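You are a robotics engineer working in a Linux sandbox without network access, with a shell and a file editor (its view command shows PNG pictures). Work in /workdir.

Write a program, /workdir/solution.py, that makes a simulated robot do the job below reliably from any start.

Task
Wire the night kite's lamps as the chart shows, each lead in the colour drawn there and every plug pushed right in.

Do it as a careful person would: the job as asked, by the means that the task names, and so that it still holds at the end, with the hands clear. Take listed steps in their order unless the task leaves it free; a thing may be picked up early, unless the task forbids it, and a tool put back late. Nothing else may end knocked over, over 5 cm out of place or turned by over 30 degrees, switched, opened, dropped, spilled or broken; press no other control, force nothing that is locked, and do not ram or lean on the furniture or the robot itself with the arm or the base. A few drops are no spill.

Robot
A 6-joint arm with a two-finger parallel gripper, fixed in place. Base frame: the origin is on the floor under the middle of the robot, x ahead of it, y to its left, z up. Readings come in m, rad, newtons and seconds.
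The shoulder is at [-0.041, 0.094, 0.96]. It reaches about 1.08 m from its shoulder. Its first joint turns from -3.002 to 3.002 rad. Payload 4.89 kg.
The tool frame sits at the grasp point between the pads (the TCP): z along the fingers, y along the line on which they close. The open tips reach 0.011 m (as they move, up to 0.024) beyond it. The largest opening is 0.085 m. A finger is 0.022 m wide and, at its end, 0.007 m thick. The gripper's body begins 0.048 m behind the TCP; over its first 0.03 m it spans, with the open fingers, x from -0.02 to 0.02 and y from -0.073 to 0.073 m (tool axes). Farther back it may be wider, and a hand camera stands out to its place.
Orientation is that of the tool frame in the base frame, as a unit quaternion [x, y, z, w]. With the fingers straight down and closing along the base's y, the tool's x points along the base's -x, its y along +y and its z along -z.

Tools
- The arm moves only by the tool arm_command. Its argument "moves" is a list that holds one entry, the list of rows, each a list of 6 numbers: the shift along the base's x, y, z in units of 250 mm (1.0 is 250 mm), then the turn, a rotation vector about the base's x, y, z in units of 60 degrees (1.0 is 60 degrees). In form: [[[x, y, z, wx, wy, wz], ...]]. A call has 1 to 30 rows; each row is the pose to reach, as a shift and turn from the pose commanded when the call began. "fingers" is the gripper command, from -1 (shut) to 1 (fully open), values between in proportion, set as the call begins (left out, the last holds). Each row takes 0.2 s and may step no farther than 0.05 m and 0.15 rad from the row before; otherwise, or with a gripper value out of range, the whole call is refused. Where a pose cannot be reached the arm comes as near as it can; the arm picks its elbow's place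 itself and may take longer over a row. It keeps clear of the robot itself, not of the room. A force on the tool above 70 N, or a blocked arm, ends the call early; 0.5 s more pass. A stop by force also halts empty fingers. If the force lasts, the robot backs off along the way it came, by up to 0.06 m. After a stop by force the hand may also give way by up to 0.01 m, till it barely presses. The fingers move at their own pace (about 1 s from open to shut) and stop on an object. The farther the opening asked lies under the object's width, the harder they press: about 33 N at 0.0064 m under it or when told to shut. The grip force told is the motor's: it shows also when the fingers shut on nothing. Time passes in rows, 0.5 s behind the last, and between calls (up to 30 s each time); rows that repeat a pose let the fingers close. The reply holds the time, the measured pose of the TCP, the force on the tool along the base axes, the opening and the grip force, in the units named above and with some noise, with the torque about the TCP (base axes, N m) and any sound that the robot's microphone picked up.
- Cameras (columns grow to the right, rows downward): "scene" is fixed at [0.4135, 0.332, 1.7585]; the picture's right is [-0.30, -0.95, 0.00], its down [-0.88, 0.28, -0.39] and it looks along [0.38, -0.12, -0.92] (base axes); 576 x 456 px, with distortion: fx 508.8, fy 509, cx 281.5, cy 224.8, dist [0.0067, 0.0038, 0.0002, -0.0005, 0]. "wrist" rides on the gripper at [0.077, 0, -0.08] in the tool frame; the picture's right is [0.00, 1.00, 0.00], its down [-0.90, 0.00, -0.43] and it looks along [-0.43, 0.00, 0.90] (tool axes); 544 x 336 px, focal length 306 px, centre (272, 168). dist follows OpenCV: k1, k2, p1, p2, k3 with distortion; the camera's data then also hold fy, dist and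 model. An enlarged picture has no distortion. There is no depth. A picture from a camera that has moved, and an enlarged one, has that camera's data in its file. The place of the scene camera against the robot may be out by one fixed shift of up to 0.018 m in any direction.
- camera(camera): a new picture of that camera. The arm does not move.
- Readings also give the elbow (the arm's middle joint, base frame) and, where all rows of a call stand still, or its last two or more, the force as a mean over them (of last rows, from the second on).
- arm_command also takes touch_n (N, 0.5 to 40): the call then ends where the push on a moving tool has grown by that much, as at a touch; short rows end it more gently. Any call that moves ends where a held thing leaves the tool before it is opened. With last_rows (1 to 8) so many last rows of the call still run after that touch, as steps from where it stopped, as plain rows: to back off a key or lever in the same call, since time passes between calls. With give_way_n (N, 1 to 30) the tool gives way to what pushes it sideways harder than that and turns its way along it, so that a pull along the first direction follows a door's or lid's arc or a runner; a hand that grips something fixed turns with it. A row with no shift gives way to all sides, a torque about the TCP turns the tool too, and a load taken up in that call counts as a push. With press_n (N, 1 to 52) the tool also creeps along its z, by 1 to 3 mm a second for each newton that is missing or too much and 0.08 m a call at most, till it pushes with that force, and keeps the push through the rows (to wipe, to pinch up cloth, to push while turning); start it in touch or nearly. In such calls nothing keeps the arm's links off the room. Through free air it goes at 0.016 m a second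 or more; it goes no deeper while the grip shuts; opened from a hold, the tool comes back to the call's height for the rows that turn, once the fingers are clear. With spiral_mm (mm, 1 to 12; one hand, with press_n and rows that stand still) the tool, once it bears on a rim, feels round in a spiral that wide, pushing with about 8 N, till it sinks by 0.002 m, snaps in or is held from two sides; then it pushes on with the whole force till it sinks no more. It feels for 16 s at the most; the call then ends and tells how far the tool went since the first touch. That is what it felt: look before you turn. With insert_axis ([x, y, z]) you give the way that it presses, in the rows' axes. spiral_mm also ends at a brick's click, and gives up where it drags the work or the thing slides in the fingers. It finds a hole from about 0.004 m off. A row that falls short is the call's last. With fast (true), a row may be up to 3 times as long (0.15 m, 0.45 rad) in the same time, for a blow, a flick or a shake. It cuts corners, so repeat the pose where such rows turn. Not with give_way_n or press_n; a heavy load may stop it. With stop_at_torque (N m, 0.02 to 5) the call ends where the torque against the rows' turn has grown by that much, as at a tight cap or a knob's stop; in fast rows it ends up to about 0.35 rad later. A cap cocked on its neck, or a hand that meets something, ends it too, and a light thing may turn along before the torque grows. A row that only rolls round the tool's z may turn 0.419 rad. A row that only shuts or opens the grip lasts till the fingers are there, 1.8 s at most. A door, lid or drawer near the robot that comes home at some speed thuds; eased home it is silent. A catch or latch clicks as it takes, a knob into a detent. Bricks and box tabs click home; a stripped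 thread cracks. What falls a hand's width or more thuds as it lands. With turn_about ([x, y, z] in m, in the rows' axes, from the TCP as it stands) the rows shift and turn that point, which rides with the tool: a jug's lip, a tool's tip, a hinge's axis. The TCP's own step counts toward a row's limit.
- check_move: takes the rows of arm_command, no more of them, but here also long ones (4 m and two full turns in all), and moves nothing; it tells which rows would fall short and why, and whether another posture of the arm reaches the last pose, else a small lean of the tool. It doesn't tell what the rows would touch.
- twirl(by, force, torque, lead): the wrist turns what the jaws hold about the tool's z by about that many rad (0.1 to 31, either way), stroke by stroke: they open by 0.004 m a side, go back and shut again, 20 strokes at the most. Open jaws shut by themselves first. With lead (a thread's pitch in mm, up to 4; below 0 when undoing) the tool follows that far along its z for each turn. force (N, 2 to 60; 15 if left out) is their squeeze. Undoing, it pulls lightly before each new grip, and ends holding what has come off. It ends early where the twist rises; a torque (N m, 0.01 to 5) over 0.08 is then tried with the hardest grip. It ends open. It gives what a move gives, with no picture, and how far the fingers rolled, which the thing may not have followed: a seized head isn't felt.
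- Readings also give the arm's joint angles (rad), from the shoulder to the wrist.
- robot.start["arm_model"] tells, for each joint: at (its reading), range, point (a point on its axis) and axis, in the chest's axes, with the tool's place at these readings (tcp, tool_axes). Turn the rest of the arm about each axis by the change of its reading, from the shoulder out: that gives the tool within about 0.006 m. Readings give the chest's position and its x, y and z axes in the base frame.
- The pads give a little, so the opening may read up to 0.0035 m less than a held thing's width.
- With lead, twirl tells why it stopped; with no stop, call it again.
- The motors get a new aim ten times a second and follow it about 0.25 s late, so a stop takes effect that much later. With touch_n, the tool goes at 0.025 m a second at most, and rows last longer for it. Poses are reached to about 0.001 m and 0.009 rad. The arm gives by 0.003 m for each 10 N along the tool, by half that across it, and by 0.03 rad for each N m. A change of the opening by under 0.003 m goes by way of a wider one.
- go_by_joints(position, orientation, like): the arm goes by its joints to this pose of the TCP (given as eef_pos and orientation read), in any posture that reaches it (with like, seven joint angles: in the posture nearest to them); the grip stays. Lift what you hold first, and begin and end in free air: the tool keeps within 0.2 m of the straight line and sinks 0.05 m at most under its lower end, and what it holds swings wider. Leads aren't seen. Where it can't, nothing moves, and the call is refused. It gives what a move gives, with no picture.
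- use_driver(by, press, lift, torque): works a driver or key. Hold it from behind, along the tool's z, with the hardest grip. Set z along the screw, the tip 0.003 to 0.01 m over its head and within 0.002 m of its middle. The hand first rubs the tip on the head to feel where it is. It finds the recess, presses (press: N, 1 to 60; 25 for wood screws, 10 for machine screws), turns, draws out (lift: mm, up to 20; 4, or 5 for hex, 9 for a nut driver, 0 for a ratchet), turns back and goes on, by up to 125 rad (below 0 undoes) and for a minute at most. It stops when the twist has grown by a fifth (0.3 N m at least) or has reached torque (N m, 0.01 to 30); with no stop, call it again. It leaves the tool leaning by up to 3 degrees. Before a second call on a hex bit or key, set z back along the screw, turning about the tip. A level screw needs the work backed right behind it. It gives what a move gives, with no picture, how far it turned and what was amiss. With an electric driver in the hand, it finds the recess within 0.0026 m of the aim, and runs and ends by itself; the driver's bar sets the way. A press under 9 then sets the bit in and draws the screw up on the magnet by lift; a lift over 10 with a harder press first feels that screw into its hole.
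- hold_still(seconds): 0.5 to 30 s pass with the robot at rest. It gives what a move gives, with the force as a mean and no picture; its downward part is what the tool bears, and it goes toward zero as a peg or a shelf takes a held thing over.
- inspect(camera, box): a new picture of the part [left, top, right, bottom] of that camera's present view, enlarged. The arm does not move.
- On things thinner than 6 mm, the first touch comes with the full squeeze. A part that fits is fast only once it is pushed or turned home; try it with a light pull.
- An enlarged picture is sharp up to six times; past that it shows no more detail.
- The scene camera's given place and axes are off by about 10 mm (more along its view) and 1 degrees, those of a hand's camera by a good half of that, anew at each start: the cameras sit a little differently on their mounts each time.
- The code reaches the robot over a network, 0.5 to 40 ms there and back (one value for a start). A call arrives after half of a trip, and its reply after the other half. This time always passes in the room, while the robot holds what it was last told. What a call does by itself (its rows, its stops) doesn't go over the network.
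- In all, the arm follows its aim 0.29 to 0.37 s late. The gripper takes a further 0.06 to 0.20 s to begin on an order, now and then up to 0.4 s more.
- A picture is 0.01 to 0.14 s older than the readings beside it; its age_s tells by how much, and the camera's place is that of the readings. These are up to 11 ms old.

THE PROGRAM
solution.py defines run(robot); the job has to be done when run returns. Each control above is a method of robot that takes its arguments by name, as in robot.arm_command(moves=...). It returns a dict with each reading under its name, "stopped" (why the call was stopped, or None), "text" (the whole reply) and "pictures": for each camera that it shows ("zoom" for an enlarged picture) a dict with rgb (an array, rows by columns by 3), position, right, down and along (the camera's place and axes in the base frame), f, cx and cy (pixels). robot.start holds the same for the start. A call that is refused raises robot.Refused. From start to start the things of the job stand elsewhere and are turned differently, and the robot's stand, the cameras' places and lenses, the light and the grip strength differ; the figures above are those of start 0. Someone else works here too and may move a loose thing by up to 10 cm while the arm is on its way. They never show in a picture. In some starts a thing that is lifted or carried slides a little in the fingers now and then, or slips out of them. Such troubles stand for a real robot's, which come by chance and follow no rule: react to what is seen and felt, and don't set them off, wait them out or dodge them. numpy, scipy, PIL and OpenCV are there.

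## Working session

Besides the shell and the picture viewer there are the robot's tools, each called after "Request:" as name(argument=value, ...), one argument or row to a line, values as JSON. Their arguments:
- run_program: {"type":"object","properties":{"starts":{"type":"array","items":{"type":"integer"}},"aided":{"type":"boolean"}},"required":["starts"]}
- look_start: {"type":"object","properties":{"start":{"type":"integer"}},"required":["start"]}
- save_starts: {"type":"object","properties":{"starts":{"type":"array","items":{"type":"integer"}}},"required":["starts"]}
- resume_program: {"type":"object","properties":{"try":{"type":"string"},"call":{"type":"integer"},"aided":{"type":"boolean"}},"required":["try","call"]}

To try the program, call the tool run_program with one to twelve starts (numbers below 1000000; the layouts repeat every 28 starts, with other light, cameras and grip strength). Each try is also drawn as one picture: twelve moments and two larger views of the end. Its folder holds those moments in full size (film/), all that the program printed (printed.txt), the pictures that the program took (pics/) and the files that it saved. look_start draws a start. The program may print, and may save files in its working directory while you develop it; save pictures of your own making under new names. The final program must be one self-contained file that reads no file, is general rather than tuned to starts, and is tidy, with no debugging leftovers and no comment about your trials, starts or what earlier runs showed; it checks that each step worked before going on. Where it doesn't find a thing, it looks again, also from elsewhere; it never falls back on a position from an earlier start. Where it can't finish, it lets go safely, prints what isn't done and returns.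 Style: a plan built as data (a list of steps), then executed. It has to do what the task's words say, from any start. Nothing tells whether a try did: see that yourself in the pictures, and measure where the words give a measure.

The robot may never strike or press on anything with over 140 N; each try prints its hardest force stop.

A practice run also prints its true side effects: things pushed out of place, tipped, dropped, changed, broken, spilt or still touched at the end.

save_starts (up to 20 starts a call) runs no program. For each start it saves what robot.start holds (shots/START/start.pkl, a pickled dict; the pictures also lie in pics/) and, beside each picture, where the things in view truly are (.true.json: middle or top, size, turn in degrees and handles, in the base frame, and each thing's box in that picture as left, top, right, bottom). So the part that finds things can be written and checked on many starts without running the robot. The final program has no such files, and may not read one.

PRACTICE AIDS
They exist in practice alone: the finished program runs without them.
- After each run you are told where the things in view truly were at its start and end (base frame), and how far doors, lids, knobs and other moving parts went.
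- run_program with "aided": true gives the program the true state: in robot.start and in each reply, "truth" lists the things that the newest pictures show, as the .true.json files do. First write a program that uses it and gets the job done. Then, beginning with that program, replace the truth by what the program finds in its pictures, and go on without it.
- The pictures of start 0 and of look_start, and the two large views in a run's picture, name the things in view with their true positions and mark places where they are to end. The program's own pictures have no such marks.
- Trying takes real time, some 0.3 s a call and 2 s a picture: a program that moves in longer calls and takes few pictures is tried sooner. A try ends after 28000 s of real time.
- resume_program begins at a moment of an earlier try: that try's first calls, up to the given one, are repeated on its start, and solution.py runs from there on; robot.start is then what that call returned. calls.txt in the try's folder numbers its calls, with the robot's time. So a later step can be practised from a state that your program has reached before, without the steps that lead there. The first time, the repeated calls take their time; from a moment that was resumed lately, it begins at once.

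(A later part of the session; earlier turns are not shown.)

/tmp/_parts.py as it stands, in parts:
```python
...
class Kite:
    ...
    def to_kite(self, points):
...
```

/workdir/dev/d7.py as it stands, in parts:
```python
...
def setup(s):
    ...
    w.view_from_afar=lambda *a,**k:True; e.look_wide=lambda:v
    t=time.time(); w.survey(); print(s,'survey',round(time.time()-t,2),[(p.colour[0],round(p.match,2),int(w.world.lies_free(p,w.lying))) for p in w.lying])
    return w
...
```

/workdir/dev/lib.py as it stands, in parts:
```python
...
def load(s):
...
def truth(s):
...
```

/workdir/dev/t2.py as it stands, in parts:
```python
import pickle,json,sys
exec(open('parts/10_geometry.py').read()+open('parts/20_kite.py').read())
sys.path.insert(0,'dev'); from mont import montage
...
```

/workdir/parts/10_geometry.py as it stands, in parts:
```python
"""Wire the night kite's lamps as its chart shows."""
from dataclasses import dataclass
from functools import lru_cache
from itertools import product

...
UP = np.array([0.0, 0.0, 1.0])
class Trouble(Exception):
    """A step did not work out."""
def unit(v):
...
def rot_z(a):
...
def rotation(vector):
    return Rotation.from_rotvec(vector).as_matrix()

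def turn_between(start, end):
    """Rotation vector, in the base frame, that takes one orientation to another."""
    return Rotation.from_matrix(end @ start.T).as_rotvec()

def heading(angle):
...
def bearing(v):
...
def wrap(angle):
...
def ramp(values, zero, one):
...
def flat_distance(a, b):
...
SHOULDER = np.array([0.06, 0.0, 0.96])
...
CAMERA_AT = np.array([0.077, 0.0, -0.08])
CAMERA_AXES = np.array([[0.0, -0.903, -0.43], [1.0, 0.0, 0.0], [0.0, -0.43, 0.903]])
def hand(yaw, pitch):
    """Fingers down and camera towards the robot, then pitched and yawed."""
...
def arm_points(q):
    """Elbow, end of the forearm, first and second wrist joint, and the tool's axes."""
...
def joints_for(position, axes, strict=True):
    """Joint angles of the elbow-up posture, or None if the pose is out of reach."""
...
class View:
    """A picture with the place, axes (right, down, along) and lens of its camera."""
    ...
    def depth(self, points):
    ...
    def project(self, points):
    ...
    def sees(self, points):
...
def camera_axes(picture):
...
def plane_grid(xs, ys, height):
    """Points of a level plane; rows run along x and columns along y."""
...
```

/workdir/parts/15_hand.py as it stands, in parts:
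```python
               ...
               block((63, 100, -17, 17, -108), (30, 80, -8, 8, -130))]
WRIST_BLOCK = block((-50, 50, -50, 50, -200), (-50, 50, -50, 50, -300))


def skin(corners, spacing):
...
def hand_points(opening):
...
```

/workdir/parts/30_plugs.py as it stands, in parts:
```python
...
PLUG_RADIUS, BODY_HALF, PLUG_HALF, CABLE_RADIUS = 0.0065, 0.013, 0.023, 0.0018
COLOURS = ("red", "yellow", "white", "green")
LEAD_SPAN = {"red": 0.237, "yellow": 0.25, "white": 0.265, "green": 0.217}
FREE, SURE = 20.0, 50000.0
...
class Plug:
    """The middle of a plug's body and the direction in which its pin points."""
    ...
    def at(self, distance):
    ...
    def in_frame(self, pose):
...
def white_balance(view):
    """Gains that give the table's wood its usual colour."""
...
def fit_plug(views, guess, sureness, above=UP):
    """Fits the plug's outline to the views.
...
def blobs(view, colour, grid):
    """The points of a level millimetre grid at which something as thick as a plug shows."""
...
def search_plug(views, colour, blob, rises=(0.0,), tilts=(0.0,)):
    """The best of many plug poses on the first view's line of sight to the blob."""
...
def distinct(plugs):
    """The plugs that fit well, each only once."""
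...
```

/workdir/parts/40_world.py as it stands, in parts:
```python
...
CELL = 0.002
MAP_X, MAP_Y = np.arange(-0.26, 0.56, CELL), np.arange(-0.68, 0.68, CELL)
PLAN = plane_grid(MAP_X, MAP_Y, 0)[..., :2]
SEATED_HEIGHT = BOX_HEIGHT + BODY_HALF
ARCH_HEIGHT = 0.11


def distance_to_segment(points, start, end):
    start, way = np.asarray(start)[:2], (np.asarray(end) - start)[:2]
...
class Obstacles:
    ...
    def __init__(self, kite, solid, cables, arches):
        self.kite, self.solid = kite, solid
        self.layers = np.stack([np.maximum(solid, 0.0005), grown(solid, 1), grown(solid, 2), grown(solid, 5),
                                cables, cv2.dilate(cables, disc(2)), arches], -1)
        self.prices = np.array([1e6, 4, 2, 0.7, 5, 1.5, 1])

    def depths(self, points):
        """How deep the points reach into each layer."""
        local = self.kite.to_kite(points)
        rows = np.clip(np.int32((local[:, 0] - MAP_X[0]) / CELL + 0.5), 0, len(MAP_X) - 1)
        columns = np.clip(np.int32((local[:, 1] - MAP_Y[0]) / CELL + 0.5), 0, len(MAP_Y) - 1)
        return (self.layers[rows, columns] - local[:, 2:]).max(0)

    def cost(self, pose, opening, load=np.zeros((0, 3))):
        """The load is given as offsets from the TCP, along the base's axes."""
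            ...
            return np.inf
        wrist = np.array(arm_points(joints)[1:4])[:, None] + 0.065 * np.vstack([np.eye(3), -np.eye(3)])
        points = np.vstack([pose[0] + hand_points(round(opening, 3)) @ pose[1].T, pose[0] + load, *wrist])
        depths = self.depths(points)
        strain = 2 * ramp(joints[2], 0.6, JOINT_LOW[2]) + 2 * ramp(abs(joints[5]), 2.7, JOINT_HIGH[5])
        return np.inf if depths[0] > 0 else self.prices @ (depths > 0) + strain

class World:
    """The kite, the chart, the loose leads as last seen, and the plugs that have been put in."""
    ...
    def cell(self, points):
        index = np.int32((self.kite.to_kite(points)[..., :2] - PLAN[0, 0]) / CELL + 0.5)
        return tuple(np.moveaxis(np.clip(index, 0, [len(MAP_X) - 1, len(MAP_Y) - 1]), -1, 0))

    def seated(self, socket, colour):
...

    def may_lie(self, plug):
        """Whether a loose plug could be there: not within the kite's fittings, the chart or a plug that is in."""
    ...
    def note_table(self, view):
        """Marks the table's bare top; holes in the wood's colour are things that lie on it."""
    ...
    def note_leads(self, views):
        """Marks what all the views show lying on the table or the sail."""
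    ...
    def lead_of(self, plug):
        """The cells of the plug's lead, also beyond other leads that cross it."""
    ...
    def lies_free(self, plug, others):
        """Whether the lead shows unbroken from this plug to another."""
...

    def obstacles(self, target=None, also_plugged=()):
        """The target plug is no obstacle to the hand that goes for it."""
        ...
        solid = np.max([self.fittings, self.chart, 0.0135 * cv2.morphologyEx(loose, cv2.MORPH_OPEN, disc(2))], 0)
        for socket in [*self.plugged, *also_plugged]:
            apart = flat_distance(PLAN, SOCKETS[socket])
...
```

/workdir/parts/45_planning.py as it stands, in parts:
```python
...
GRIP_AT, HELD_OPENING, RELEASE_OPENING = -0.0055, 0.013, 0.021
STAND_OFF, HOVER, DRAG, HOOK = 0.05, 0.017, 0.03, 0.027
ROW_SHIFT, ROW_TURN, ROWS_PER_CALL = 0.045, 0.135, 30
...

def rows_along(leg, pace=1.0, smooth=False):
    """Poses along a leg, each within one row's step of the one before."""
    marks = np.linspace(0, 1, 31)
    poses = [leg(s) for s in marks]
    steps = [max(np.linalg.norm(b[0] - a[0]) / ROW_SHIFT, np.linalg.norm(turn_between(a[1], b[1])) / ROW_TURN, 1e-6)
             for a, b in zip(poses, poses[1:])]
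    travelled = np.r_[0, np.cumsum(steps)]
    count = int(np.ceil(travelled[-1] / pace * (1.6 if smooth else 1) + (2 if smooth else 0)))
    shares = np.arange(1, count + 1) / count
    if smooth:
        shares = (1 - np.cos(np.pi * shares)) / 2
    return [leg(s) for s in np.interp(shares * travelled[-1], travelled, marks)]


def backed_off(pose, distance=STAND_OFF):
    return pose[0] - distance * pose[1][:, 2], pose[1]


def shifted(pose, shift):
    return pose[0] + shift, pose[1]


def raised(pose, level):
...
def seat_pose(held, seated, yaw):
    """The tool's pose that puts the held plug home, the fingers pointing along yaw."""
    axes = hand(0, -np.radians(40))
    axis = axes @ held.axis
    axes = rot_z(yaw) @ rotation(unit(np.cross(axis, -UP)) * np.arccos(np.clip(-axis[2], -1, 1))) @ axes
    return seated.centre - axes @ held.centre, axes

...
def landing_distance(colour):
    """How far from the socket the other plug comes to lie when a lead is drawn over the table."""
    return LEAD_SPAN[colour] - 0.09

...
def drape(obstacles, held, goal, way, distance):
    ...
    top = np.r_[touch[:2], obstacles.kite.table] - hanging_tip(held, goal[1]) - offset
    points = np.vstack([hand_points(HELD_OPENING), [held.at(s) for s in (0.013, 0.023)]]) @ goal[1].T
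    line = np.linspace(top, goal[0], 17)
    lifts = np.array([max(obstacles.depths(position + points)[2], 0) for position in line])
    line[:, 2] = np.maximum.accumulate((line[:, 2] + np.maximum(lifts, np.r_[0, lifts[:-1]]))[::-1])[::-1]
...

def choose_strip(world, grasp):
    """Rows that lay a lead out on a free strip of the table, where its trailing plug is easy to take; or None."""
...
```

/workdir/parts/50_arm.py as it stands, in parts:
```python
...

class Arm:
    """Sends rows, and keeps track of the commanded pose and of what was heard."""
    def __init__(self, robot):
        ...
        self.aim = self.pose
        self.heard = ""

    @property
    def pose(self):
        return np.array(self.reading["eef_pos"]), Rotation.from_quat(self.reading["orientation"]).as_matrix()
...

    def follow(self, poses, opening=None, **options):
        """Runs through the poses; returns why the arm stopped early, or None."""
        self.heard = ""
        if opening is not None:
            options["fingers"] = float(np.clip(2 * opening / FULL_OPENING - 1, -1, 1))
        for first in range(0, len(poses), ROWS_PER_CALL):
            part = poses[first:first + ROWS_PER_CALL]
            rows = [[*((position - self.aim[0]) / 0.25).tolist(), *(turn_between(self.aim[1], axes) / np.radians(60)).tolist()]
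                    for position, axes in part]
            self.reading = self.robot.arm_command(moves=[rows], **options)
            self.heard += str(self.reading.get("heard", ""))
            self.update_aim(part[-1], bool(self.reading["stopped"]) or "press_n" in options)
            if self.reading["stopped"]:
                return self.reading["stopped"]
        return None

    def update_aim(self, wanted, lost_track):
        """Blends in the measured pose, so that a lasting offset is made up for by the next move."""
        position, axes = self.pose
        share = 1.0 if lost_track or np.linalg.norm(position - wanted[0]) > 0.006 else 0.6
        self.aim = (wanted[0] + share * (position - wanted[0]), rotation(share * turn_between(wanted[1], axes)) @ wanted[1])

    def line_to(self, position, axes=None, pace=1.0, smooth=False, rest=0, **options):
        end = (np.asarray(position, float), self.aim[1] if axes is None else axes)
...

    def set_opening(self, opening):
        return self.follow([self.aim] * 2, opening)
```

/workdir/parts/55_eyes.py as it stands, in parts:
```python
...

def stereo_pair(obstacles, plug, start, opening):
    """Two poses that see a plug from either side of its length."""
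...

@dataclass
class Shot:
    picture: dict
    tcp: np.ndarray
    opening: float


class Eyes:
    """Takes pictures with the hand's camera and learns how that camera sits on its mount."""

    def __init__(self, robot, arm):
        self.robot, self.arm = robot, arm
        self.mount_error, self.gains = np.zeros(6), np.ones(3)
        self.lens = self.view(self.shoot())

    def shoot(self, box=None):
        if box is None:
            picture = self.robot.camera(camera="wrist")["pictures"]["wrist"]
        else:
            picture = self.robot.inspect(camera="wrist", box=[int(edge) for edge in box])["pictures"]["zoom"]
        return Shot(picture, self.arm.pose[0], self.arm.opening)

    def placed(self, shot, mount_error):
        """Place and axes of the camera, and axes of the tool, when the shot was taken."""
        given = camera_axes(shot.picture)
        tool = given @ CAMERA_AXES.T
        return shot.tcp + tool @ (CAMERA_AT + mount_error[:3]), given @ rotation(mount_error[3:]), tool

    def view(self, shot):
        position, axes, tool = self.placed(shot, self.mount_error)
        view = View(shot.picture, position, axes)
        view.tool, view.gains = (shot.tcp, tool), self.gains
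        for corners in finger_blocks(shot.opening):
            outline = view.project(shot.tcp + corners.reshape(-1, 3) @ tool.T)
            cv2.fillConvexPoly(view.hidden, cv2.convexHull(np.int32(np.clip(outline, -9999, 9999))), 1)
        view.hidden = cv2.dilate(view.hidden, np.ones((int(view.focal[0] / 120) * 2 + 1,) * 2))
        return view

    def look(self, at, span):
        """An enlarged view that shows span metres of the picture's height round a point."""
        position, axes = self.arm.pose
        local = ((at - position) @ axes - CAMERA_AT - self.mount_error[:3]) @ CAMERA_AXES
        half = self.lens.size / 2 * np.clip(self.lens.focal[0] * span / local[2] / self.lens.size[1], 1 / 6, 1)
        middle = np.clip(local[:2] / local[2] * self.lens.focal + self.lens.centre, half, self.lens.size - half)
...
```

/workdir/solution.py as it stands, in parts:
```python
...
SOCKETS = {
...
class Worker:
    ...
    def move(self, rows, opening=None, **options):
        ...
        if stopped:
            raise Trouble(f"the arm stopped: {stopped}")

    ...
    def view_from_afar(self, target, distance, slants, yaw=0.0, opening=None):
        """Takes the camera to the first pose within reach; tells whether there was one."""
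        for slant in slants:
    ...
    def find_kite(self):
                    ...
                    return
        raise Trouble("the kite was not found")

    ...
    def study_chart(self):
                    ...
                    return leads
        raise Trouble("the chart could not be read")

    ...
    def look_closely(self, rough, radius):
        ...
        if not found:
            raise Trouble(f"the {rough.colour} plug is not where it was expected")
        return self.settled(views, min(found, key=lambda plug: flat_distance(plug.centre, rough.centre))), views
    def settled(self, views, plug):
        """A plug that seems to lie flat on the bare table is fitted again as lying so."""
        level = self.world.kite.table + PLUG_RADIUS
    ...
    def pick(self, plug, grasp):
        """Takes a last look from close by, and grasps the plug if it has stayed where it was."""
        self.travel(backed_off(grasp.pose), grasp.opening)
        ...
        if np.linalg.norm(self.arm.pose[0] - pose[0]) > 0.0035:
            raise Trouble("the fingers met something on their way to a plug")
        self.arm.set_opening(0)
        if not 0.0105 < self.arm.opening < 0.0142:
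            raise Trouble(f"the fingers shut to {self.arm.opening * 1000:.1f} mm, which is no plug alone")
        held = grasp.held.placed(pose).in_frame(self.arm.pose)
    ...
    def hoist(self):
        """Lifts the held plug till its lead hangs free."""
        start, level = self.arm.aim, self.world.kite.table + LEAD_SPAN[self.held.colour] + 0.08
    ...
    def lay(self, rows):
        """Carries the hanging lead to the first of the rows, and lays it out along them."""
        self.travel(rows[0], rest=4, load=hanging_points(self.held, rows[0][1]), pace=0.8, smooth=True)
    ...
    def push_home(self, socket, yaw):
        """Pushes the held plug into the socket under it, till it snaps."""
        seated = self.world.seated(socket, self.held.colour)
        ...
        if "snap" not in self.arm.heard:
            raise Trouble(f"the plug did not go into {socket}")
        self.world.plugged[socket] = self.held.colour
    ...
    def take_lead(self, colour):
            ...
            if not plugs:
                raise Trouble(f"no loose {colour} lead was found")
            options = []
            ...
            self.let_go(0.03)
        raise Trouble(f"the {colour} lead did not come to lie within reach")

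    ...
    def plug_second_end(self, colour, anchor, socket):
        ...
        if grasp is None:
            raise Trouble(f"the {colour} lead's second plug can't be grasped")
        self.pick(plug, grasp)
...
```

```bash
cd /workdir && cp -r parts parts_old && python3 - <<'E'
import re
def sub(f,a,b,n=1):
    s=open(f).read(); assert a in s,(f,a); open(f,'w').write(s.replace(a,b) if n==0 else s.replace(a,b,n))
g='parts/10_geometry.py'
sub(g,'return Rotation.from_rotvec(vector).as_matrix()','return cv2.Rodrigues(np.asarray(vector, float))[0]')
sub(g,'return Rotation.from_matrix(end @ start.T).as_rotvec()','''return cv2.Rodrigues(end @ start.T)[0].ravel()


def aligning(start, end):
    """The shortest turn that takes one direction to another."""
    return rotation(unit(np.cross(start, end)) * np.arccos(np.clip(start @ end, -1, 1)))''')
w='parts/40_world.py'
sub(w,'''        self.kite, self.solid = kite, solid
''','''        self.kite = kite
''')
sub(w,'''        self.prices = np.array([1e6, 4, 2, 0.7, 5, 1.5, 1])
''','''        self.ceiling = self.layers.max(-1)
        self.prices = np.array([np.inf, 4, 2, 0.7, 5, 1.5, 1])
''')
s=open(w).read()
a=s.index('        local = self.kite.to_kite(points)\n        rows'); b=s.index('    def cost(self, pose')
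s=s[:a]+'''        x, y, z = rot_z(-self.kite.yaw) @ (points.T - self.kite.origin[:, None])
        rows, columns = cell_at(x, y)
        low = np.flatnonzero(z < self.ceiling[rows, columns])
        return (self.layers[rows[low], columns[low]] - z[low, None]).max(0, initial=0)

'''+s[b:]
s=s.replace('''        wrist = np.array(arm_points(joints)[1:4])[:, None] + 0.065 * np.vstack([np.eye(3), -np.eye(3)])
''','''        wrist = np.array(arm_points(joints)[1:4])[:, None] + JOINT_SHELL
''').replace('''        depths = self.depths(points)
''','').replace("return np.inf if depths[0] > 0 else self.prices @ (depths > 0) + strain","return self.prices[self.depths(points) > 0].sum() + strain")
s=s.replace('''        index = np.int32((self.kite.to_kite(points)[..., :2] - PLAN[0, 0]) / CELL + 0.5)
        return tuple(np.moveaxis(np.clip(index, 0, [len(MAP_X) - 1, len(MAP_Y) - 1]), -1, 0))
''','''        local = self.kite.to_kite(points)
        return cell_at(local[..., 0], local[..., 1])
''')
s=s.replace('''def distance_to_segment(''','''def cell_at(x, y):
    return tuple(np.int32((values - marks[0]) / CELL + 0.5).clip(0, len(marks) - 1)
                 for values, marks in ((x, MAP_X), (y, MAP_Y)))


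def distance_to_segment(''',1)
open(w,'w').write(s)
sub('parts/15_hand.py','''-50, 50, -50, 50, -300))
''','''-50, 50, -50, 50, -300))
JOINT_SHELL = 0.065 * np.vstack([np.eye(3), -np.eye(3)])
''')
E
python3 dev/d9.py 2>&1 | cut -c1-170 | head -24; python3 -c "
exec(open('dev/lib.py').read()); print(len(hand_points(.013)))
R=rotation([1e-4,2e-4,0]); print(turn_between(np.eye(3),R), turn_between(np.eye(3),rotation([0,3.1415,0])))"
```

```text
13 survey 2.82 [('r', np.float64(0.83), 1), ('y', np.float64(0.83), 1), ('y', np.float64(0.83), 1), ('w', np.float64(0.82), 1), ('w', np.float64(0.81), 1), ('w', np.float
[-0.011   0.2421  0.0065] None 0.9333333333333332 None [0.1862 0.0631 0.029  3.8347]
[0.0304 0.2359 0.0065] None 0.9333333333333332 None [0.183  0.0656 0.0139 5.4339]
Layout(first='POWER', second='BATTERY', yaw=np.float64(-0.3490658503988659), way=np.float64(0.39269908169872414), cost=np.float64(10.213431847083747)) 2.092233896255493
0.32675695419311523
         1988447 function calls (1988425 primitive calls) in 12.446 seconds

   Ordered by: internal time
   List reduced from 271 to 12 due to restriction <12>

   ncalls  tottime  percall  cumtime  percall filename:lineno(function)
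     9946    1.886    0.000    3.474    0.000 /tmp/_parts.py:597(depths)
    53737    0.917    0.000    0.917    0.000 {method 'reduce' of 'numpy.ufunc' objects}
    58392    0.731    0.000    1.682    0.000 /tmp/_parts.py:560(<genexpr>)
      510    0.575    0.001    5.214    0.010 /tmp/_parts.py:856(drape)
    33661    0.469    0.000    0.469    0.000 {Rodrigues}
       21    0.403    0.019    0.591    0.028 /tmp/_parts.py:564(distance_to_segment)
    32650    0.386    0.000    0.537    0.000 /tmp/_parts.py:33(rot_z)
     3374    0.319    0.000    0.642    0.000 /tmp/_parts.py:107(joints_for)
     4700    0.249    0.000    0.669    0.000 /tmp/_parts.py:71(flat_distance)

3482
[0.0001 0.0002 0.    ] [0.     3.1415 0.    ]
```

```bash
cd /workdir && python3 - <<'E'
def sub(f,a,b):
    s=open(f).read(); assert a in s,(f,a); open(f,'w').write(s.replace(a,b,1))
def cut(f,a,b,new):
    s=open(f).read(); i=s.index(a); j=s.index(b,i) if b else len(s); open(f,'w').write(s[:i]+new+s[j:])
p='parts/45_planning.py'
sub(p,'0.05, 0.017, 0.03, 0.027','0.05, 0.017, 0.015, 0.027')
cut(p,'def rows_along','def backed_off','''def rows_along(leg, pace=1.0, smooth=False):
    """Poses along a leg, each within one row's step of the one before.

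    Smooth rows start and end slowly, and come to rest wherever a call will have to end.
    """
    marks = np.linspace(0, 1, 25)
    poses = [leg(s) for s in marks]
    steps = [max(np.linalg.norm(b[0] - a[0]) / ROW_SHIFT, np.linalg.norm(turn_between(a[1], b[1])) / ROW_TURN, 1e-6)
             for a, b in zip(poses, poses[1:])]
    travelled = np.r_[0, np.cumsum(steps)]
    least = travelled[-1] / pace
    if smooth:
        parts = int(np.ceil(1.6 * least / (ROWS_PER_CALL - 4)))
        count = int(np.ceil(1.6 * least / parts)) + 2
        eased = (1 - np.cos(np.pi * np.arange(1, count + 1) / count)) / 2
        shares = (np.arange(parts)[:, None] + eased).ravel() / parts
    else:
        shares = np.arange(1, np.ceil(least) + 1) / np.ceil(least)
    return [leg(s) for s in np.interp(shares * travelled[-1], travelled, marks)]


''')
cut(p,'    axes = hand(0, -np.radians(40))','    return seated.centre - axes','''    axes = hand(0, -np.radians(40))
    axes = rot_z(yaw) @ aligning(axes @ held.axis, -UP) @ axes
''')
sub(p,'return LEAD_SPAN[colour] - 0.09','return LEAD_SPAN[colour] - 0.062')
sub(p,'''    points = np.vstack([hand_points(HELD_OPENING), [held.at(s) for s in (0.013, 0.023)]]) @ goal[1].T
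''','''    if joints_for(top + 0.03 * UP, goal[1]) is None:
        return None
    points = np.vstack([hand_points(HELD_OPENING), held.at(BODY_HALF), held.at(PLUG_HALF)]) @ goal[1].T
''')
sub(p,'max(obstacles.depths(position + points)[2], 0) for','obstacles.depths(position + points)[2] for')
cut(p,'def choose_strip',None,'''def usual_grasp(plug):
    return grasp_of(plug, np.radians(40), 0, 0, 0.0053, 1)


def choose_strip(world, held, pose):
    """Rows that lay a lead out on a free strip of the table, where its trailing plug is easy to take; or None."""
    strip_cost, obstacles, options = strip_costs(world), world.obstacles(), []
    lying, span = held.placed(pose), LEAD_SPAN[held.colour] - 0.012
    for x, y in product(np.arange(-0.15, 0.16, 0.03), np.arange(-0.54, 0.55, 0.03)):
        end = world.kite.to_base([x, y, PLUG_RADIUS + 0.003])
        if not world.table[world.cell(end)]:
            continue
        for off in np.radians([-45, -30, -15, 0, 15, 30, 45]):
            way = bearing(end - SHOULDER) + off
            trailing = Plug(held.colour, end + span * heading(way) - 0.003 * UP, heading(way))
            cost = strip_cost(end - 0.03 * trailing.axis, trailing.at(PLUG_HALF + DRAG + 0.01))
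            options.append((cost + abs(abs(off) - 0.4) + 2 * flat_distance(end, lying.centre), end, way, trailing))
    flat = aligning(lying.axis, heading(bearing(lying.axis))) @ pose[1]
    for cost, end, way, trailing in sorted(options, key=lambda option: option[0]):
        if cost > 20:
            break
        if obstacles.cost(usual_grasp(trailing)[0], 0.025) > 6.5:
            continue
        for turn in np.radians([0, 30, -30, 60, -60]):
            axes = rot_z(way + np.pi + turn - bearing(lying.axis)) @ flat
            goal = end - axes @ held.centre, axes
            rows = obstacles.cost(goal, 0.03) < 4 and drape(obstacles, held, goal, way, span)
            if rows and np.isfinite(obstacles.cost(rows[0], HELD_OPENING, hanging_points(held, axes))):
                if choose_grasp(obstacles, trailing, limit=5):
                    return rows
                break
    return None
''')
a='parts/50_arm.py'
cut(a,'    def follow','    def update_aim','''    def follow(self, poses, opening=None, **options):
        """Runs through the poses; returns why the arm stopped early, or None."""
        self.heard = ""
        if opening is not None:
            options["fingers"] = float(np.clip(2 * opening / FULL_OPENING - 1, -1, 1))
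        while poses:
            count = rows_for_one_call(poses)
            part, poses = poses[:count], poses[count:]
            rows = [np.r_[(position - self.aim[0]) / 0.25, turn_between(self.aim[1], axes) / np.radians(60)].tolist()
                    for position, axes in part]
            try:
                self.reading = self.robot.arm_command(moves=[rows], **options)
            except self.robot.Refused as refusal:
                raise Trouble(f"a move was refused: {refusal}") from refusal
            self.heard += str(self.reading.get("heard", ""))
            self.heard_pop |= "pop" in self.heard
            self.update_aim(part[-1], bool(self.reading["stopped"]) or "press_n" in options)
            if self.reading["stopped"]:
                return self.reading["stopped"]
        return None

''')
sub(a,'''        self.heard = ""

    @property''','''        self.heard, self.heard_pop = "", False

    @property''')
sub(a,'class Arm:','''def rows_for_one_call(poses):
    """How many of the rows to send, so that the arm pauses where it is slow anyway."""
    if len(poses) <= ROWS_PER_CALL:
        return len(poses)
    return min(range(ROWS_PER_CALL, 2, -1), key=lambda count: np.linalg.norm(poses[count][0] - poses[count - 1][0])
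               + 0.0001 * (ROWS_PER_CALL - count))


class Arm:''')
cut(a,'''    @property
    def force''','    def follow','')
cut(a,'    def line_to','    def set_opening','''    def line_to(self, pose, pace, rest=0, **options):
        return self.follow(rows_along(straight(self.aim, pose), pace) + [pose] * rest, **options)

''')
e='parts/55_eyes.py'
cut(e,'def stereo_pair','@dataclass','''def sight_on(plug, camera):
    """From which side of its length a camera sees the plug, and how nearly end on."""
    back, normal = unit(camera - plug.centre), plug.normal()
    return np.arctan2(back @ np.cross(plug.axis, normal), back @ normal), abs(back @ plug.axis)


def camera_place(pose):
    return pose[0] + pose[1] @ CAMERA_AT


def stereo_pair(obstacles, plug, start, opening):
    """Two poses that see a plug from either side of its length."""
    options = []
    for cost, pose in viewpoints(obstacles, plug.centre, 0.25, opening):
        side, end_on = sight_on(plug, camera_place(pose))
        steep = unit(camera_place(pose) - plug.centre)[2]
        options.append((cost + 4 * ramp(end_on, 0.4, 0.9) + 2 * ramp(steep, 0.8, 0.5), side, joints_for(*pose), pose))
    if not options:
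        raise Trouble("the camera can't be brought to a plug")
    pair = min(product(options, repeat=2), key=lambda two: (
        two[0][0] + two[1][0] + 10 * ramp(abs(wrap(two[0][1] - two[1][1])), 0.9, 0)
        + np.abs(two[0][2] - two[1][2]).max() / 3))
    return sorted((option[3] for option in pair), key=lambda pose: effort(start, pose))


def well_seen(plug, views):
    """Whether two views pin the plug down."""
    (first, first_end_on), (second, second_end_on) = (sight_on(plug, view.position) for view in views)
    whole = all(view.sees(np.array([[plug.at(-0.03), plug.at(0.025)]])).all() for view in views)
    return whole and abs(wrap(first - second)) > 0.5 and max(first_end_on, second_end_on) < 0.8


''')
E
cat > parts/60_worker.py <<'E'


# ---------------------------------------------------------------- getting about and finding things

class Scout:
    """Moves the hand round what is known to be there, and looks."""

    def __init__(self, robot):
        self.robot = robot
        self.arm = Arm(robot)
        self.eyes = Eyes(robot, self.arm)
        self.world, self.held, self.lying = None, None, []

    def move(self, rows, opening=None, **options):
        stopped = self.arm.follow(rows, opening, **options)
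        if self.held and (self.arm.opening < 0.0105 or "left the tool" in str(stopped)):
            raise Trouble("the plug slipped in the fingers")
        if stopped:
            raise Trouble(f"the arm stopped: {stopped}")

    def travel(self, goal, opening=None, rest=2, load=NO_LOAD, **style):
        if self.world is None:
            rows = rows_along(swept(self.arm.aim, goal))
        else:
            widest = max(self.arm.opening, opening or 0)
            rows = route(self.world.obstacles(), self.arm.aim, goal, widest, load, **style)
        self.move(rows + [goal] * rest, opening)

    def view_from_afar(self, target, distance, slants, yaw=0.0, opening=None):
        """Takes the camera to the first pose within reach; tells whether there was one."""
        for slant in slants:
            pose = looking_at(target, distance, yaw, np.radians(slant))
            if joints_for(*pose) is not None:
                self.travel(pose, opening)
                return True
        return False

    def find_kite(self):
        scene = self.robot.camera(camera="scene")["pictures"]["scene"]
        rough = find_sail(View(scene, scene["position"], camera_axes(scene)))
        around = [USUAL_TABLE_HEIGHT * UP + 0.7 * heading(angle) for angle in np.radians([20, -25, 65, 0, 45])]
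        for target in ([rough.origin] if rough else []) + around:
            if self.view_from_afar(target, 0.5, range(15, 50, 5), opening=FULL_OPENING):
                rough = find_sail(self.eyes.view(self.eyes.shoot()))
                kite = rough and self.measure_kite(rough)
                if kite:
                    self.world = World(kite)
                    return
        raise Trouble("the kite was not found")

    def measure_kite(self, rough):
        if not self.view_from_afar(rough.to_base([0, 0, 0.02]), 0.33, range(10, 40, 5), rough.yaw):
            return None
        shots = [self.eyes.shoot()]
        view = self.eyes.view(shots[0])
        self.eyes.gains = white_balance(view)
        kite = find_sockets(view, find_sail(view) or rough)
        if kite is None:
            return None
        middle = kite.to_base([-0.03, 0, 0.02])
        for distance, yaw, slant in [(0.26, 70, 25), (0.24, 0, 45), (0.26, -70, 25), (0.2, 0, 10)]:
            if self.view_from_afar(middle, distance, [slant, slant + 10], kite.yaw + np.radians(yaw)):
                shots.append(self.eyes.shoot())
        return self.eyes.calibrate(shots, kite)

    def study_chart(self):
        kite = self.world.kite
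        for side, distance in [(0, 0.5), (0, 0.42), (0.15, 0.55), (-0.15, 0.55)]:
            if self.view_from_afar(kite.to_base([0.27, side, 0.17]), distance, (62, 55, 48), kite.yaw):
                chart = find_chart(self.eyes.view(self.eyes.shoot()), kite)
                leads = chart and read_chart(self.eyes.look(chart.drawn([-0.01, 0]), 0.27), chart)
                if leads:
                    self.world.chart = np.float32(chart.height_at(self.world.grid))
                    return leads
        raise Trouble("the chart could not be read")

    def survey(self, colour, aside=0.0):
        """Looks over the whole table, notes the loose leads, and returns the loose plugs of one colour."""
        world, kite = self.world, self.world.kite
        if not self.view_from_afar(kite.to_base([0.07, aside, 0]), 0.62, range(10, 50, 5), kite.yaw, opening=0):
            return []
        view = self.eyes.look_wide()
        world.note_table(view)
        world.note_leads([view])
        grid = kite.to_base(plane_grid(np.arange(-0.25, 0.5, 0.001), np.arange(-0.66, 0.66, 0.001), PLUG_RADIUS))
        found = [search_plug([view], colour, blob) for blob in blobs(view, colour, grid)
                 if world.table[world.cell(blob)] or world.fittings[world.cell(blob)] > 0]
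        found = distinct([fit_plug([view], plug, LYING_FLAT) for plug in found if plug.match > 0.55])
        fixed = view.project(world.lookalikes())
        self.lying = [plug for plug in found if np.linalg.norm(fixed - view.project(plug.centre), axis=1).min() > 12]
        return self.lying

    def look_closely(self, rough, radius, ignore=()):
        """The loose plug of that colour near a rough place, measured from two sides."""
        for _ in range(3):
            views = []
            for pose in stereo_pair(self.world.obstacles(), rough, self.arm.aim, 0.025):
                self.travel(pose, 0.025)
                views.append(self.eyes.look(rough.centre, 0.08 + 1.3 * radius))
            self.world.note_leads(views)
            found = [plug for plug in self.plugs_near(views, rough, radius)
                     if all(flat_distance(plug.centre, other.centre) > 0.012 for other in ignore)]
            if not found:
                raise Trouble(f"the {rough.colour} plug is not where it was expected")
            rough, radius = min(found, key=lambda plug: flat_distance(plug.centre, rough.centre)), 0.03
            if well_seen(rough, views):
                break
        return self.settled(views, rough)

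    def plugs_near(self, views, rough, radius):
        world, found = self.world, []
        offsets = np.arange(-radius - 0.03, radius + 0.03, 0.001)
        grid = np.r_[rough.centre[:2], world.kite.table + PLUG_RADIUS] + plane_grid(offsets, offsets, 0)
        rises, tilts = np.arange(0, 0.06, 0.003), np.radians([0, 25, -25, -50, -75])
        for order in (views, views[::-1]):
            for blob in blobs(order[0], rough.colour, grid):
                plug = search_plug(order, rough.colour, blob, rises, tilts)
                is_new = all(np.linalg.norm(plug.centre - other.centre) > 0.01 for other in found)
                if plug.match > 0.55 and world.may_lie(plug) and is_new:
                    found.append(fit_plug(views, plug, [FREE] * 5))
        return [plug for plug in distinct(found)
                if world.may_lie(plug) and flat_distance(plug.centre, rough.centre) < radius]

    def settled(self, views, plug):
        """A plug that seems to lie flat on the bare table is fitted again as lying so."""
        level = self.world.kite.table + PLUG_RADIUS
        on_kite = self.world.fittings[self.world.cell(plug.centre)] > 0
        if plug.centre[2] - level > 0.0015 or abs(plug.axis[2]) > 0.12 or on_kite:
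            return plug
        flat = Plug(plug.colour, np.r_[plug.centre[:2], level], heading(bearing(plug.axis)))
        return fit_plug(views, flat, LYING_FLAT)

    def standing_plug(self, socket):
        """The plug in a socket as the camera sees it from where it is now, or None."""
        seated = self.world.seated(socket, self.world.plugged[socket])
        back = camera_place(self.arm.pose) - seated.centre
        if np.linalg.norm(back) > 0.36 or unit(back)[2] > 0.85 or not self.eyes.has_in_view(seated.centre):
            return None
        view = self.eyes.look(seated.centre, 0.08)
        if not view.sees(np.array([[seated.at(-0.02), seated.at(0.013)]])).all():
            return None
        plug = fit_plug([view], seated, (FREE, FREE, SURE, SURE, SURE), above=heading(bearing(back)))
        return plug if plug.match > 0.7 and flat_distance(plug.centre, seated.centre) < 0.0015 else None

    def look_at_seats(self, sockets):
        """The plugs that stand in the sockets, each looked for from several sides if need be."""
        world, found, obstacles = self.world, {}, self.world.obstacles()
        for socket in sockets:
            spot = world.kite.socket(socket)
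            poses = viewpoints(obstacles, spot, 0.25, self.arm.opening, slants=(45, 60))
            for _ in range(4):
                found[socket] = self.standing_plug(socket)
                if found[socket] or not poses:
                    break
                _, pose = min(poses, key=lambda option: option[0] + effort(self.arm.aim, option[1]))
                poses = [other for other in poses
                         if np.linalg.norm(camera_place(other[1]) - camera_place(pose)) > 0.12]
                self.travel(pose)
        return found


# ---------------------------------------------------------------- handling the leads

class Worker(Scout):
    def __init__(self, robot):
        super().__init__(robot)
        self.trailing, self.way_back, self.anchor = {}, [], None
        self.checked, self.parked = set(), False

    def pick(self, plug, grasp):
        """Takes a last look from close by, and grasps the plug if it has stayed where it was."""
        self.checked, self.parked = set(), False
        self.travel(backed_off(grasp.pose), grasp.opening)
        view = self.eyes.look(plug.centre, 0.07)
        above = UP if abs(plug.axis[2]) < 0.75 else view.position - plug.centre
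        again = fit_plug([view], plug, LYING_FLAT, unit(above))
        shift = again.centre - plug.centre
        if again.match < 0.6 or np.linalg.norm(shift) > 0.004 or again.axis @ plug.axis < 0.98:
            raise Trouble(f"the {plug.colour} plug is not as it was seen before")
        pose = shifted(grasp.pose, shift)
        self.arm.line_to(backed_off(pose, 0.015), 0.4)
        self.arm.line_to(pose, 0.1, rest=1, touch_n=6)
        if np.linalg.norm(self.arm.pose[0] - pose[0]) > 0.0035:
            raise Trouble("the fingers met something on their way to a plug")
        self.arm.set_opening(0)
        if not 0.0105 < self.arm.opening < 0.0142:
            raise Trouble(f"the fingers shut to {self.arm.opening * 1000:.1f} mm, which is no plug alone")
        held = grasp.held.placed(pose).in_frame(self.arm.pose)
        self.held = Plug(plug.colour, held.centre * [1, 0, 1], unit(held.axis * [1, 0, 1]))
        self.way_back = [pose]

    def hoist(self):
        """Lifts the held plug till its lead hangs free."""
        start, level = self.arm.aim, self.world.kite.table + LEAD_SPAN[self.held.colour] + 0.08
        clear = raised(start, start[0][2] + 0.04)
        goal = raised((start[0], aligning(start[1][:, 2], -UP) @ start[1]), level)
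        if start[0][2] < level - 0.05:
            self.move(rows_along(straight(start, clear), 0.3) + rows_along(swept(clear, goal), 0.6, smooth=True))

    def lay(self, rows):
        """Carries the hanging lead to the first of the rows, and lays it out along them."""
        if not rows:
            raise Trouble(f"there is no room to lay the {self.held.colour} lead down")
        self.travel(rows[0], rest=0, load=hanging_points(self.held, rows[0][1]), pace=0.8, smooth=True)
        self.move(rows[:1] * 5 + rows[1:] + rows[-1:])

    def push_home(self, socket, yaw):
        """Pushes the held plug into the socket under it, till it snaps."""
        seated = self.world.seated(socket, self.held.colour)
        pose = seat_pose(self.held, seated, yaw)
        over = self.held.placed(self.arm.aim).centre[2] - seated.centre[2]
        self.arm.follow([shifted(pose, rise * UP) for rise in np.arange(over - 0.002, -0.011, -0.002)], touch_n=13)
        if "snap" not in self.arm.heard:
            self.arm.follow([self.arm.aim] * 3, press_n=18, spiral_mm=5, insert_axis=[0, 0, -1])
        if "snap" not in self.arm.heard:
            raise Trouble(f"the plug did not go into {socket}")
        self.world.plugged[socket] = self.held.colour

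    def let_go(self, opening=RELEASE_OPENING):
        self.held, self.anchor = None, None
        self.arm.set_opening(opening)
        self.arm.line_to(backed_off(self.arm.aim, 0.06), 0.3, rest=1)

    def choose_loose_plug(self, colour):
        """The plug by which a loose lead is best picked up."""
        world = self.world
        for aside in (0, -0.25, 0.25):
            plugs, options = self.survey(colour, aside), []
            for plug in plugs:
                if any(flat_distance(plug.centre, other.centre) < 0.04 for other in self.trailing.values()):
                    continue
                obstacles = world.obstacles(plug)
                grasp = choose_grasp(obstacles, plug, limit=14)
                any_grasp = grasp or choose_grasp(obstacles, plug, to_insert=False, limit=30)
                cost = any_grasp.cost + 15 * (grasp is None) if any_grasp else 100
                options.append((cost + 20 * (not world.lies_free(plug, plugs)), plug))
            if options:
                return min(options, key=lambda option: option[0])[1]
        raise Trouble(f"no loose {colour} lead was found")

    def take_loose_lead(self, colour):
        """Picks up a loose lead as it must be held for plugging in; first lays it within reach if need be."""
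        world = self.world
        for _ in range(3):
            plug = self.look_closely(self.choose_loose_plug(colour), 0.025)
            obstacles = world.obstacles(plug)
            grasp = choose_grasp(obstacles, plug, limit=14)
            any_grasp = grasp or choose_grasp(obstacles, plug, to_insert=False, limit=30)
            if not any_grasp:
                raise Trouble(f"the {colour} plug can't be grasped")
            self.pick(plug, any_grasp)
            lead = world.lead_of(plug)
            world.forget(colour, lead)
            self.lying = [other for other in self.lying if not lead[world.cell(other.centre)]]
            if grasp:
                return
            self.put_aside()
        raise Trouble(f"the {colour} lead did not come to lie within reach")

    def put_aside(self):
        """Lays the held lead out on a free part of the table."""
        self.hoist()
        self.lay(choose_strip(self.world, self.held, self.arm.aim))
        self.let_go(0.03)

    def grasp_standing(self, socket, plug, cable_way):
        """Grasps a plug that stands in a socket; returns the yaw of the hand."""
        others = self.world.obstacles(left_out=socket)
        held = usual_grasp(Plug(plug.colour, np.zeros(3), heading(0)))[1]
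        cost, yaw = choose_yaw(seat_costs(others, held, plug), cable_way)
        if not np.isfinite(cost):
            raise Trouble(f"the plug in {socket} can't be grasped")
        self.pick(plug, Grasp(seat_pose(held, plug, yaw), RELEASE_OPENING, held, cost))
        return yaw

    def unplug(self, socket):
        """Draws a plug out of its socket again, and keeps hold of it."""
        seated, trailing = self.world.seated(socket, self.world.plugged[socket]), self.trailing.get(socket)
        self.grasp_standing(socket, seated, bearing(trailing.centre - seated.centre) if trailing else 0)
        del self.world.plugged[socket]
        self.trailing.pop(socket, None)
        self.arm.line_to(shifted(self.arm.aim, HOVER * UP), 0.05)
        self.arm.heard_pop = False
        self.world.forget(seated.colour, flat_distance(self.world.grid, seated.centre) < LEAD_SPAN[seated.colour])

    def plug_first_end(self, ends):
        """Puts the held plug into one of the sockets, laying its lead down on the way."""
        colour = self.held.colour
        self.hoist()
        layout = choose_layout(self.world, self.held, ends)
        self.lay(layout and layout.rows)
        self.push_home(layout.first, layout.yaw)
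        self.trailing[layout.first] = layout.trailing
        self.let_go()

    def plug_second_end(self, colour, anchor, socket):
        """Takes the plug that trails from the anchor's lead and puts it into the socket."""
        world = self.world
        plug = self.look_closely(self.trailing[anchor], 0.08, ignore=self.lying)
        self.trailing[anchor] = plug
        obstacles = world.obstacles(plug)
        costs = seat_costs(obstacles, usual_grasp(plug)[1], world.seated(socket, colour))
        grasp = choose_grasp(obstacles, plug, limit=45, then=lambda pose, held: finish(
            obstacles, world, anchor, socket, pose, held, costs)[0])
        if grasp is None:
            raise Trouble(f"the {colour} lead's second plug can't be grasped")
        self.pick(plug, grasp)
        self.anchor = anchor
        world.forget(colour, world.lead_of(plug))
        costs = seat_costs(obstacles, self.held, world.seated(socket, colour))
        _, yaw, rows = finish(obstacles, world, anchor, socket, self.arm.aim, self.held, costs)
        self.way_back = rows[::-1] + self.way_back
        self.move(rows + rows[-1:])
        self.push_home(socket, yaw)
        world.arches.add((anchor, socket))
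        del self.trailing[anchor]
        self.let_go()

    # ------------------------------------------------------------ the steps of the plan

    def wire(self, colour, *ends):
        """Wires one lead, from whatever state it is in."""
        world = self.world
        anchor = next((end for end in ends if end in world.plugged), None)
        if anchor is None:
            self.take_loose_lead(colour)
            self.plug_first_end(ends)
        elif anchor not in self.trailing:
            self.unplug(anchor)
            self.plug_first_end(ends)
        anchor, socket = sorted(ends, key=lambda end: end not in world.plugged)
        try:
            self.plug_second_end(colour, anchor, socket)
        except Trouble:
            self.mishaps[anchor] += 1
            if self.mishaps[anchor] % 2 == 0:
                self.trailing.pop(anchor, None)
            raise
        self.check(*(world.plugged if self.arm.heard_pop else (socket, anchor)))

    def check(self, *sockets):
        """Makes sure that the plugs are right in: pushes those that stand proud, and notes those that are gone."""
        world, self.arm.heard_pop = self.world, False
        for socket, plug in self.look_at_seats(sockets or list(world.plugged)).items():
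            arch = next((ends for ends in world.arches if socket in ends), None)
            if plug is None:
                del world.plugged[socket]
                world.arches.discard(arch)
            elif plug.centre[2] - world.seated(socket, plug.colour).centre[2] > PROUD:
                other = next(end for end in arch if end != socket) if arch else socket
                yaw = self.grasp_standing(socket, plug, bearing(world.kite.socket(other) - plug.centre))
                self.push_home(socket, yaw)
                self.let_go()
            else:
                self.checked.add(socket)

    def park(self):
        """Takes the hand well away from the kite."""
        self.view_from_afar(self.world.kite.origin, 0.55, range(10, 50, 5), self.world.kite.yaw)
        self.parked = True

    def recover(self):
        """Puts down what is in the fingers and takes the hand clear."""
        if self.held and self.arm.opening > 0.0015:
            try:
                if self.anchor:
                    self.put_back()
                else:
                    self.put_aside()
            except Trouble as trouble:
                print(f"While putting a lead down: {trouble}")
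        self.let_go(max(self.arm.opening + 0.008, RELEASE_OPENING))

    def put_back(self):
        """Takes a tethered plug back to where it was picked up."""
        nearest = np.argmin([np.linalg.norm(position - self.arm.aim[0]) for position, _ in self.way_back[:-1]])
        rows = [shifted(row, 0.004 * UP) for row in self.way_back[nearest:]]
        self.arm.follow(rows_along(straight(self.arm.aim, rows[0]), 0.2) + rows[1:])
E
python3 - <<'E'
def sub(f,a,b):
    s=open(f).read(); assert a in s,(f,a); open(f,'w').write(s.replace(a,b,1))
def cut(f,a,b,new):
    s=open(f).read(); i=s.index(a); j=s.index(b,i) if b else len(s); open(f,'w').write(s[:i]+new+s[j:])
import os; os.chdir('/workdir')
p='parts/45_planning.py'; w='parts/40_world.py'; k='parts/60_worker.py'
sub(k,"self.checked, self.parked = set(), False\n\n    def pick","self.checked, self.parked, self.mishaps = set(), False, Counter()\n\n    def pick")
sub('parts/10_geometry.py','from dataclasses','from collections import Counter\nfrom dataclasses')
sub('parts/30_plugs.py','WOOD =','LYING_FLAT = (FREE, FREE, SURE, FREE, SURE)\nWOOD =')
sub(w,'ARCH_HEIGHT = 0.11','ARCH_HEIGHT, PROUD = 0.11, 0.0015\nNO_LOAD = np.zeros((0, 3))')
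sub(w,'load=np.zeros((0, 3))','load=NO_LOAD'); sub(p,'load=np.zeros((0, 3))','load=NO_LOAD')
sub(w,'also_plugged=()):','also_plugged=(), left_out=None):')
sub(w,'for socket in [*self.plugged, *also_plugged]:','for socket in {*self.plugged, *also_plugged} - {left_out}:')
sub(w,'    def may_lie','''    def lookalikes(self):
        """Where lamps and plugs that are in might be taken for loose plugs."""
        lamps = [(*lamp, BOX_HEIGHT + 0.004) for lamp in LAMPS]
        return self.kite.to_base(lamps + [(*SOCKETS[socket], SEATED_HEIGHT) for socket in self.plugged])

    def may_lie''')
cut(p,'@dataclass\nclass Layout','def usual_grasp','''@dataclass
class Layout:
    """Which socket gets the first plug, at which yaw of the hand, and where the other plug is to lie meanwhile."""
    first: str
    second: str
    yaw: float
    trailing: Plug
    cost: float
    rows: list = None


def choose_layout(world, held, ends):
    """The layout that makes both plugs easiest to put in, or None."""
    colour, strip_cost, before, options = held.colour, strip_costs(world), world.obstacles(), []
    for first, second in (ends, ends[::-1]):
        after, seated = world.obstacles(also_plugged=[first]), world.seated(first, colour)
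        first_costs = seat_costs(before, held, seated)
        second_costs = seat_costs(after, held, world.seated(second, colour))
        least = choose_yaw(second_costs, bearing(seated.centre - world.kite.socket(second)))[0]
        for way in np.radians(np.arange(-180, 180, 7.5)):
            spot = np.r_[seated.centre[:2], world.kite.table + PLUG_RADIUS] + landing_distance(colour) * heading(way)
            trailing = Plug(colour, spot, heading(way))
            cost, yaw = choose_yaw(first_costs, way)
            cost += strip_cost(trailing.at(-0.03), trailing.at(PLUG_HALF + DRAG))
            options.append((cost + least, Layout(first, second, yaw, trailing, cost), after, second_costs))
    best, limit = None, 80
    for bound, layout, after, second_costs in sorted(options, key=lambda option: option[0]):
        if bound >= limit - 1:
            break
        goal = shifted(seat_pose(held, world.seated(layout.first, colour), layout.yaw), HOVER * UP)
        layout.rows = drape(before, held, goal, bearing(layout.trailing.axis), landing_distance(colour))
        if not layout.rows or np.isinf(before.cost(layout.rows[0], HELD_OPENING, hanging_points(held, goal[1]))):
            continue
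        layout.cost += 60 * (layout.rows[16][0][2] - goal[0][2] - 0.03)
        grasp = choose_grasp(after, layout.trailing, limit=min(limit - bound, 14))
        if grasp:
            onward = finish(after, world, layout.first, layout.second, grasp.pose, grasp.held, second_costs)[0]
            layout.cost += grasp.cost + onward
            if layout.cost < limit:
                best, limit = layout, layout.cost
    return best


''')
sub('parts/55_eyes.py','''    def look(self, at, span):
        """An enlarged view that shows span metres of the picture's height round a point."""
        position, axes = self.arm.pose
        local = ((at - position) @ axes - CAMERA_AT - self.mount_error[:3]) @ CAMERA_AXES
''','''    def before_lens(self, point):
        position, axes = self.arm.pose
        return ((point - position) @ axes - CAMERA_AT - self.mount_error[:3]) @ CAMERA_AXES

    def has_in_view(self, point):
        local = self.before_lens(point)
        return (np.abs(local[:2]) + 0.025 < local[2] * self.lens.size / 2 / self.lens.focal).all()

    def look(self, at, span):
        """An enlarged view that shows span metres of the picture's height round a point."""
        local = self.before_lens(at)
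''')
E
cat > parts/70_plan.py <<'E'


# ---------------------------------------------------------------- the plan

ATTEMPTS_IN_A_ROW, ATTEMPTS = 3, 12


@dataclass
class Step:
    title: str
    action: Callable
    is_done: Callable
    attempts: int = 0


def make_plan(worker, leads):
    """The crowded hub comes first, from its middle outwards; then all is checked and the hand taken clear."""
    def wiring(colour, *ends):
        return Step(f"the {colour} lead from {ends[0]} to {ends[1]}", lambda: worker.wire(colour, *ends),
                    lambda: all(end in worker.world.plugged for end in ends))

    def nearness(lead):
        return min((np.hypot(*SOCKETS[end]), SOCKETS[end][1]) for end in lead[1:])

    return [wiring(*lead) for lead in sorted(leads, key=nearness)] + [
        Step("the check that every plug is right in", worker.check, lambda: worker.checked >= {*worker.world.plugged}),
        Step("taking the hand clear", worker.park, lambda: worker.parked)]


def execute(plan, worker):
    """Works on the first open step; one that keeps failing has to wait for the others."""
    while open_steps := [step for step in plan if not step.is_done() and step.attempts < ATTEMPTS]:
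        step = min(open_steps, key=lambda step: step.attempts // ATTEMPTS_IN_A_ROW)
        step.attempts += 1
        try:
            step.action()
        except Trouble as trouble:
            print(f"Trouble with {step.title}: {trouble}")
            worker.recover()


def run(robot):
    worker = Worker(robot)
    try:
        worker.find_kite()
        plan = make_plan(worker, worker.study_chart())
    except Trouble as trouble:
        print(f"No lead is wired: {trouble}")
        return
    execute(plan, worker)
    undone = [step.title for step in plan if not step.is_done()]
    print("Not done: " + "; ".join(undone) if undone else "All leads are wired as the chart shows.")
E
sed -i 's/^from itertools import product/from itertools import product\nfrom typing import Callable/' parts/10_geometry.py
cat > dev/debug.py <<'E'


# ======== DEV ONLY
import pickle, time, traceback, gzip, os
np.set_printoptions(precision=4, suppress=True, linewidth=170)
OPT = dict(snaps=True, give_up=6, resume=None, offset=None, grips=True)
exec(open("/workdir/dev/opt.py").read()) if False else None
#OPT#
_L = open("log.txt", "w"); _T0 = time.time()
def log(*a): print(*a, file=_L, flush=True)
def mm(v): return "[" + " ".join(f"{1000 * x:.1f}" for x in np.atleast_1d(v)) + "]"
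class GiveUp(Exception): pass
class _Spy:
    def __init__(s, r): s.r, s.start, s.n, s.truth, s.t, s.np, s.W, s.Refused, s.troubles, s.busy = r, r.start, 0, [], 0, 0, None, r.Refused, 0, 0
    def __getattr__(s, name):
        f = getattr(s.r, name)
        if not callable(f): return f
        def g(**k):
            t = time.time(); s.n += 1; out = f(**k); s.busy += time.time() - t
            if out.get("pictures"):
                s.np += 1; s.truth = out.get("truth") or []
                if isinstance(s.truth, dict): s.truth = s.truth.get("things", [])
            if "time" in out: s.t = out["time"]
            if name == "arm_command" and (out.get("heard") or out["stopped"] or "press_n" in k):
                st = str(out["stopped"]); st = st[11:17] + " touch" if "changed by as much" in st else st[:90]
                log(f"      #{s.n} heard={out.get('heard')} {st} F={out['contact_force']} w={out['gripper_width']}", out["text"][-330:] if "press_n" in k else "")
            return out
        return g
    def true(s, plug):
        c = [np.array(t["centre"]) for t in s.truth if t["name"] == plug.colour + " plug"]
        c = min(c, key=lambda p: np.linalg.norm(p - plug.centre), default=None)
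        return "err " + mm(plug.centre - c) if c is not None and np.linalg.norm(c - plug.centre) < 0.03 else "err ?"
    def snap(s, tag, wide=False):
        if not OPT["snaps"]: return
        sc = s.scene; v = View(sc, sc["position"], camera_axes(sc)); k = s.W.world.kite
        p = v.project(k.to_base([0.02, 0, 0.03])); h = v.focal[0] * (0.42 if wide else 0.25) / v.depth(k.origin)
        box = [max(p[0] - 1.26 * h, 0), max(p[1] - h, 0), min(p[0] + 1.26 * h, v.size[0]), min(p[1] + h, v.size[1])]
        im = s.inspect(camera="scene", box=[int(b) for b in box])["pictures"]["zoom"]["rgb"]
        cv2.imwrite(f"snap_{s.n:03d}_{tag}.jpg", im[..., ::-1])
def _plain(x):
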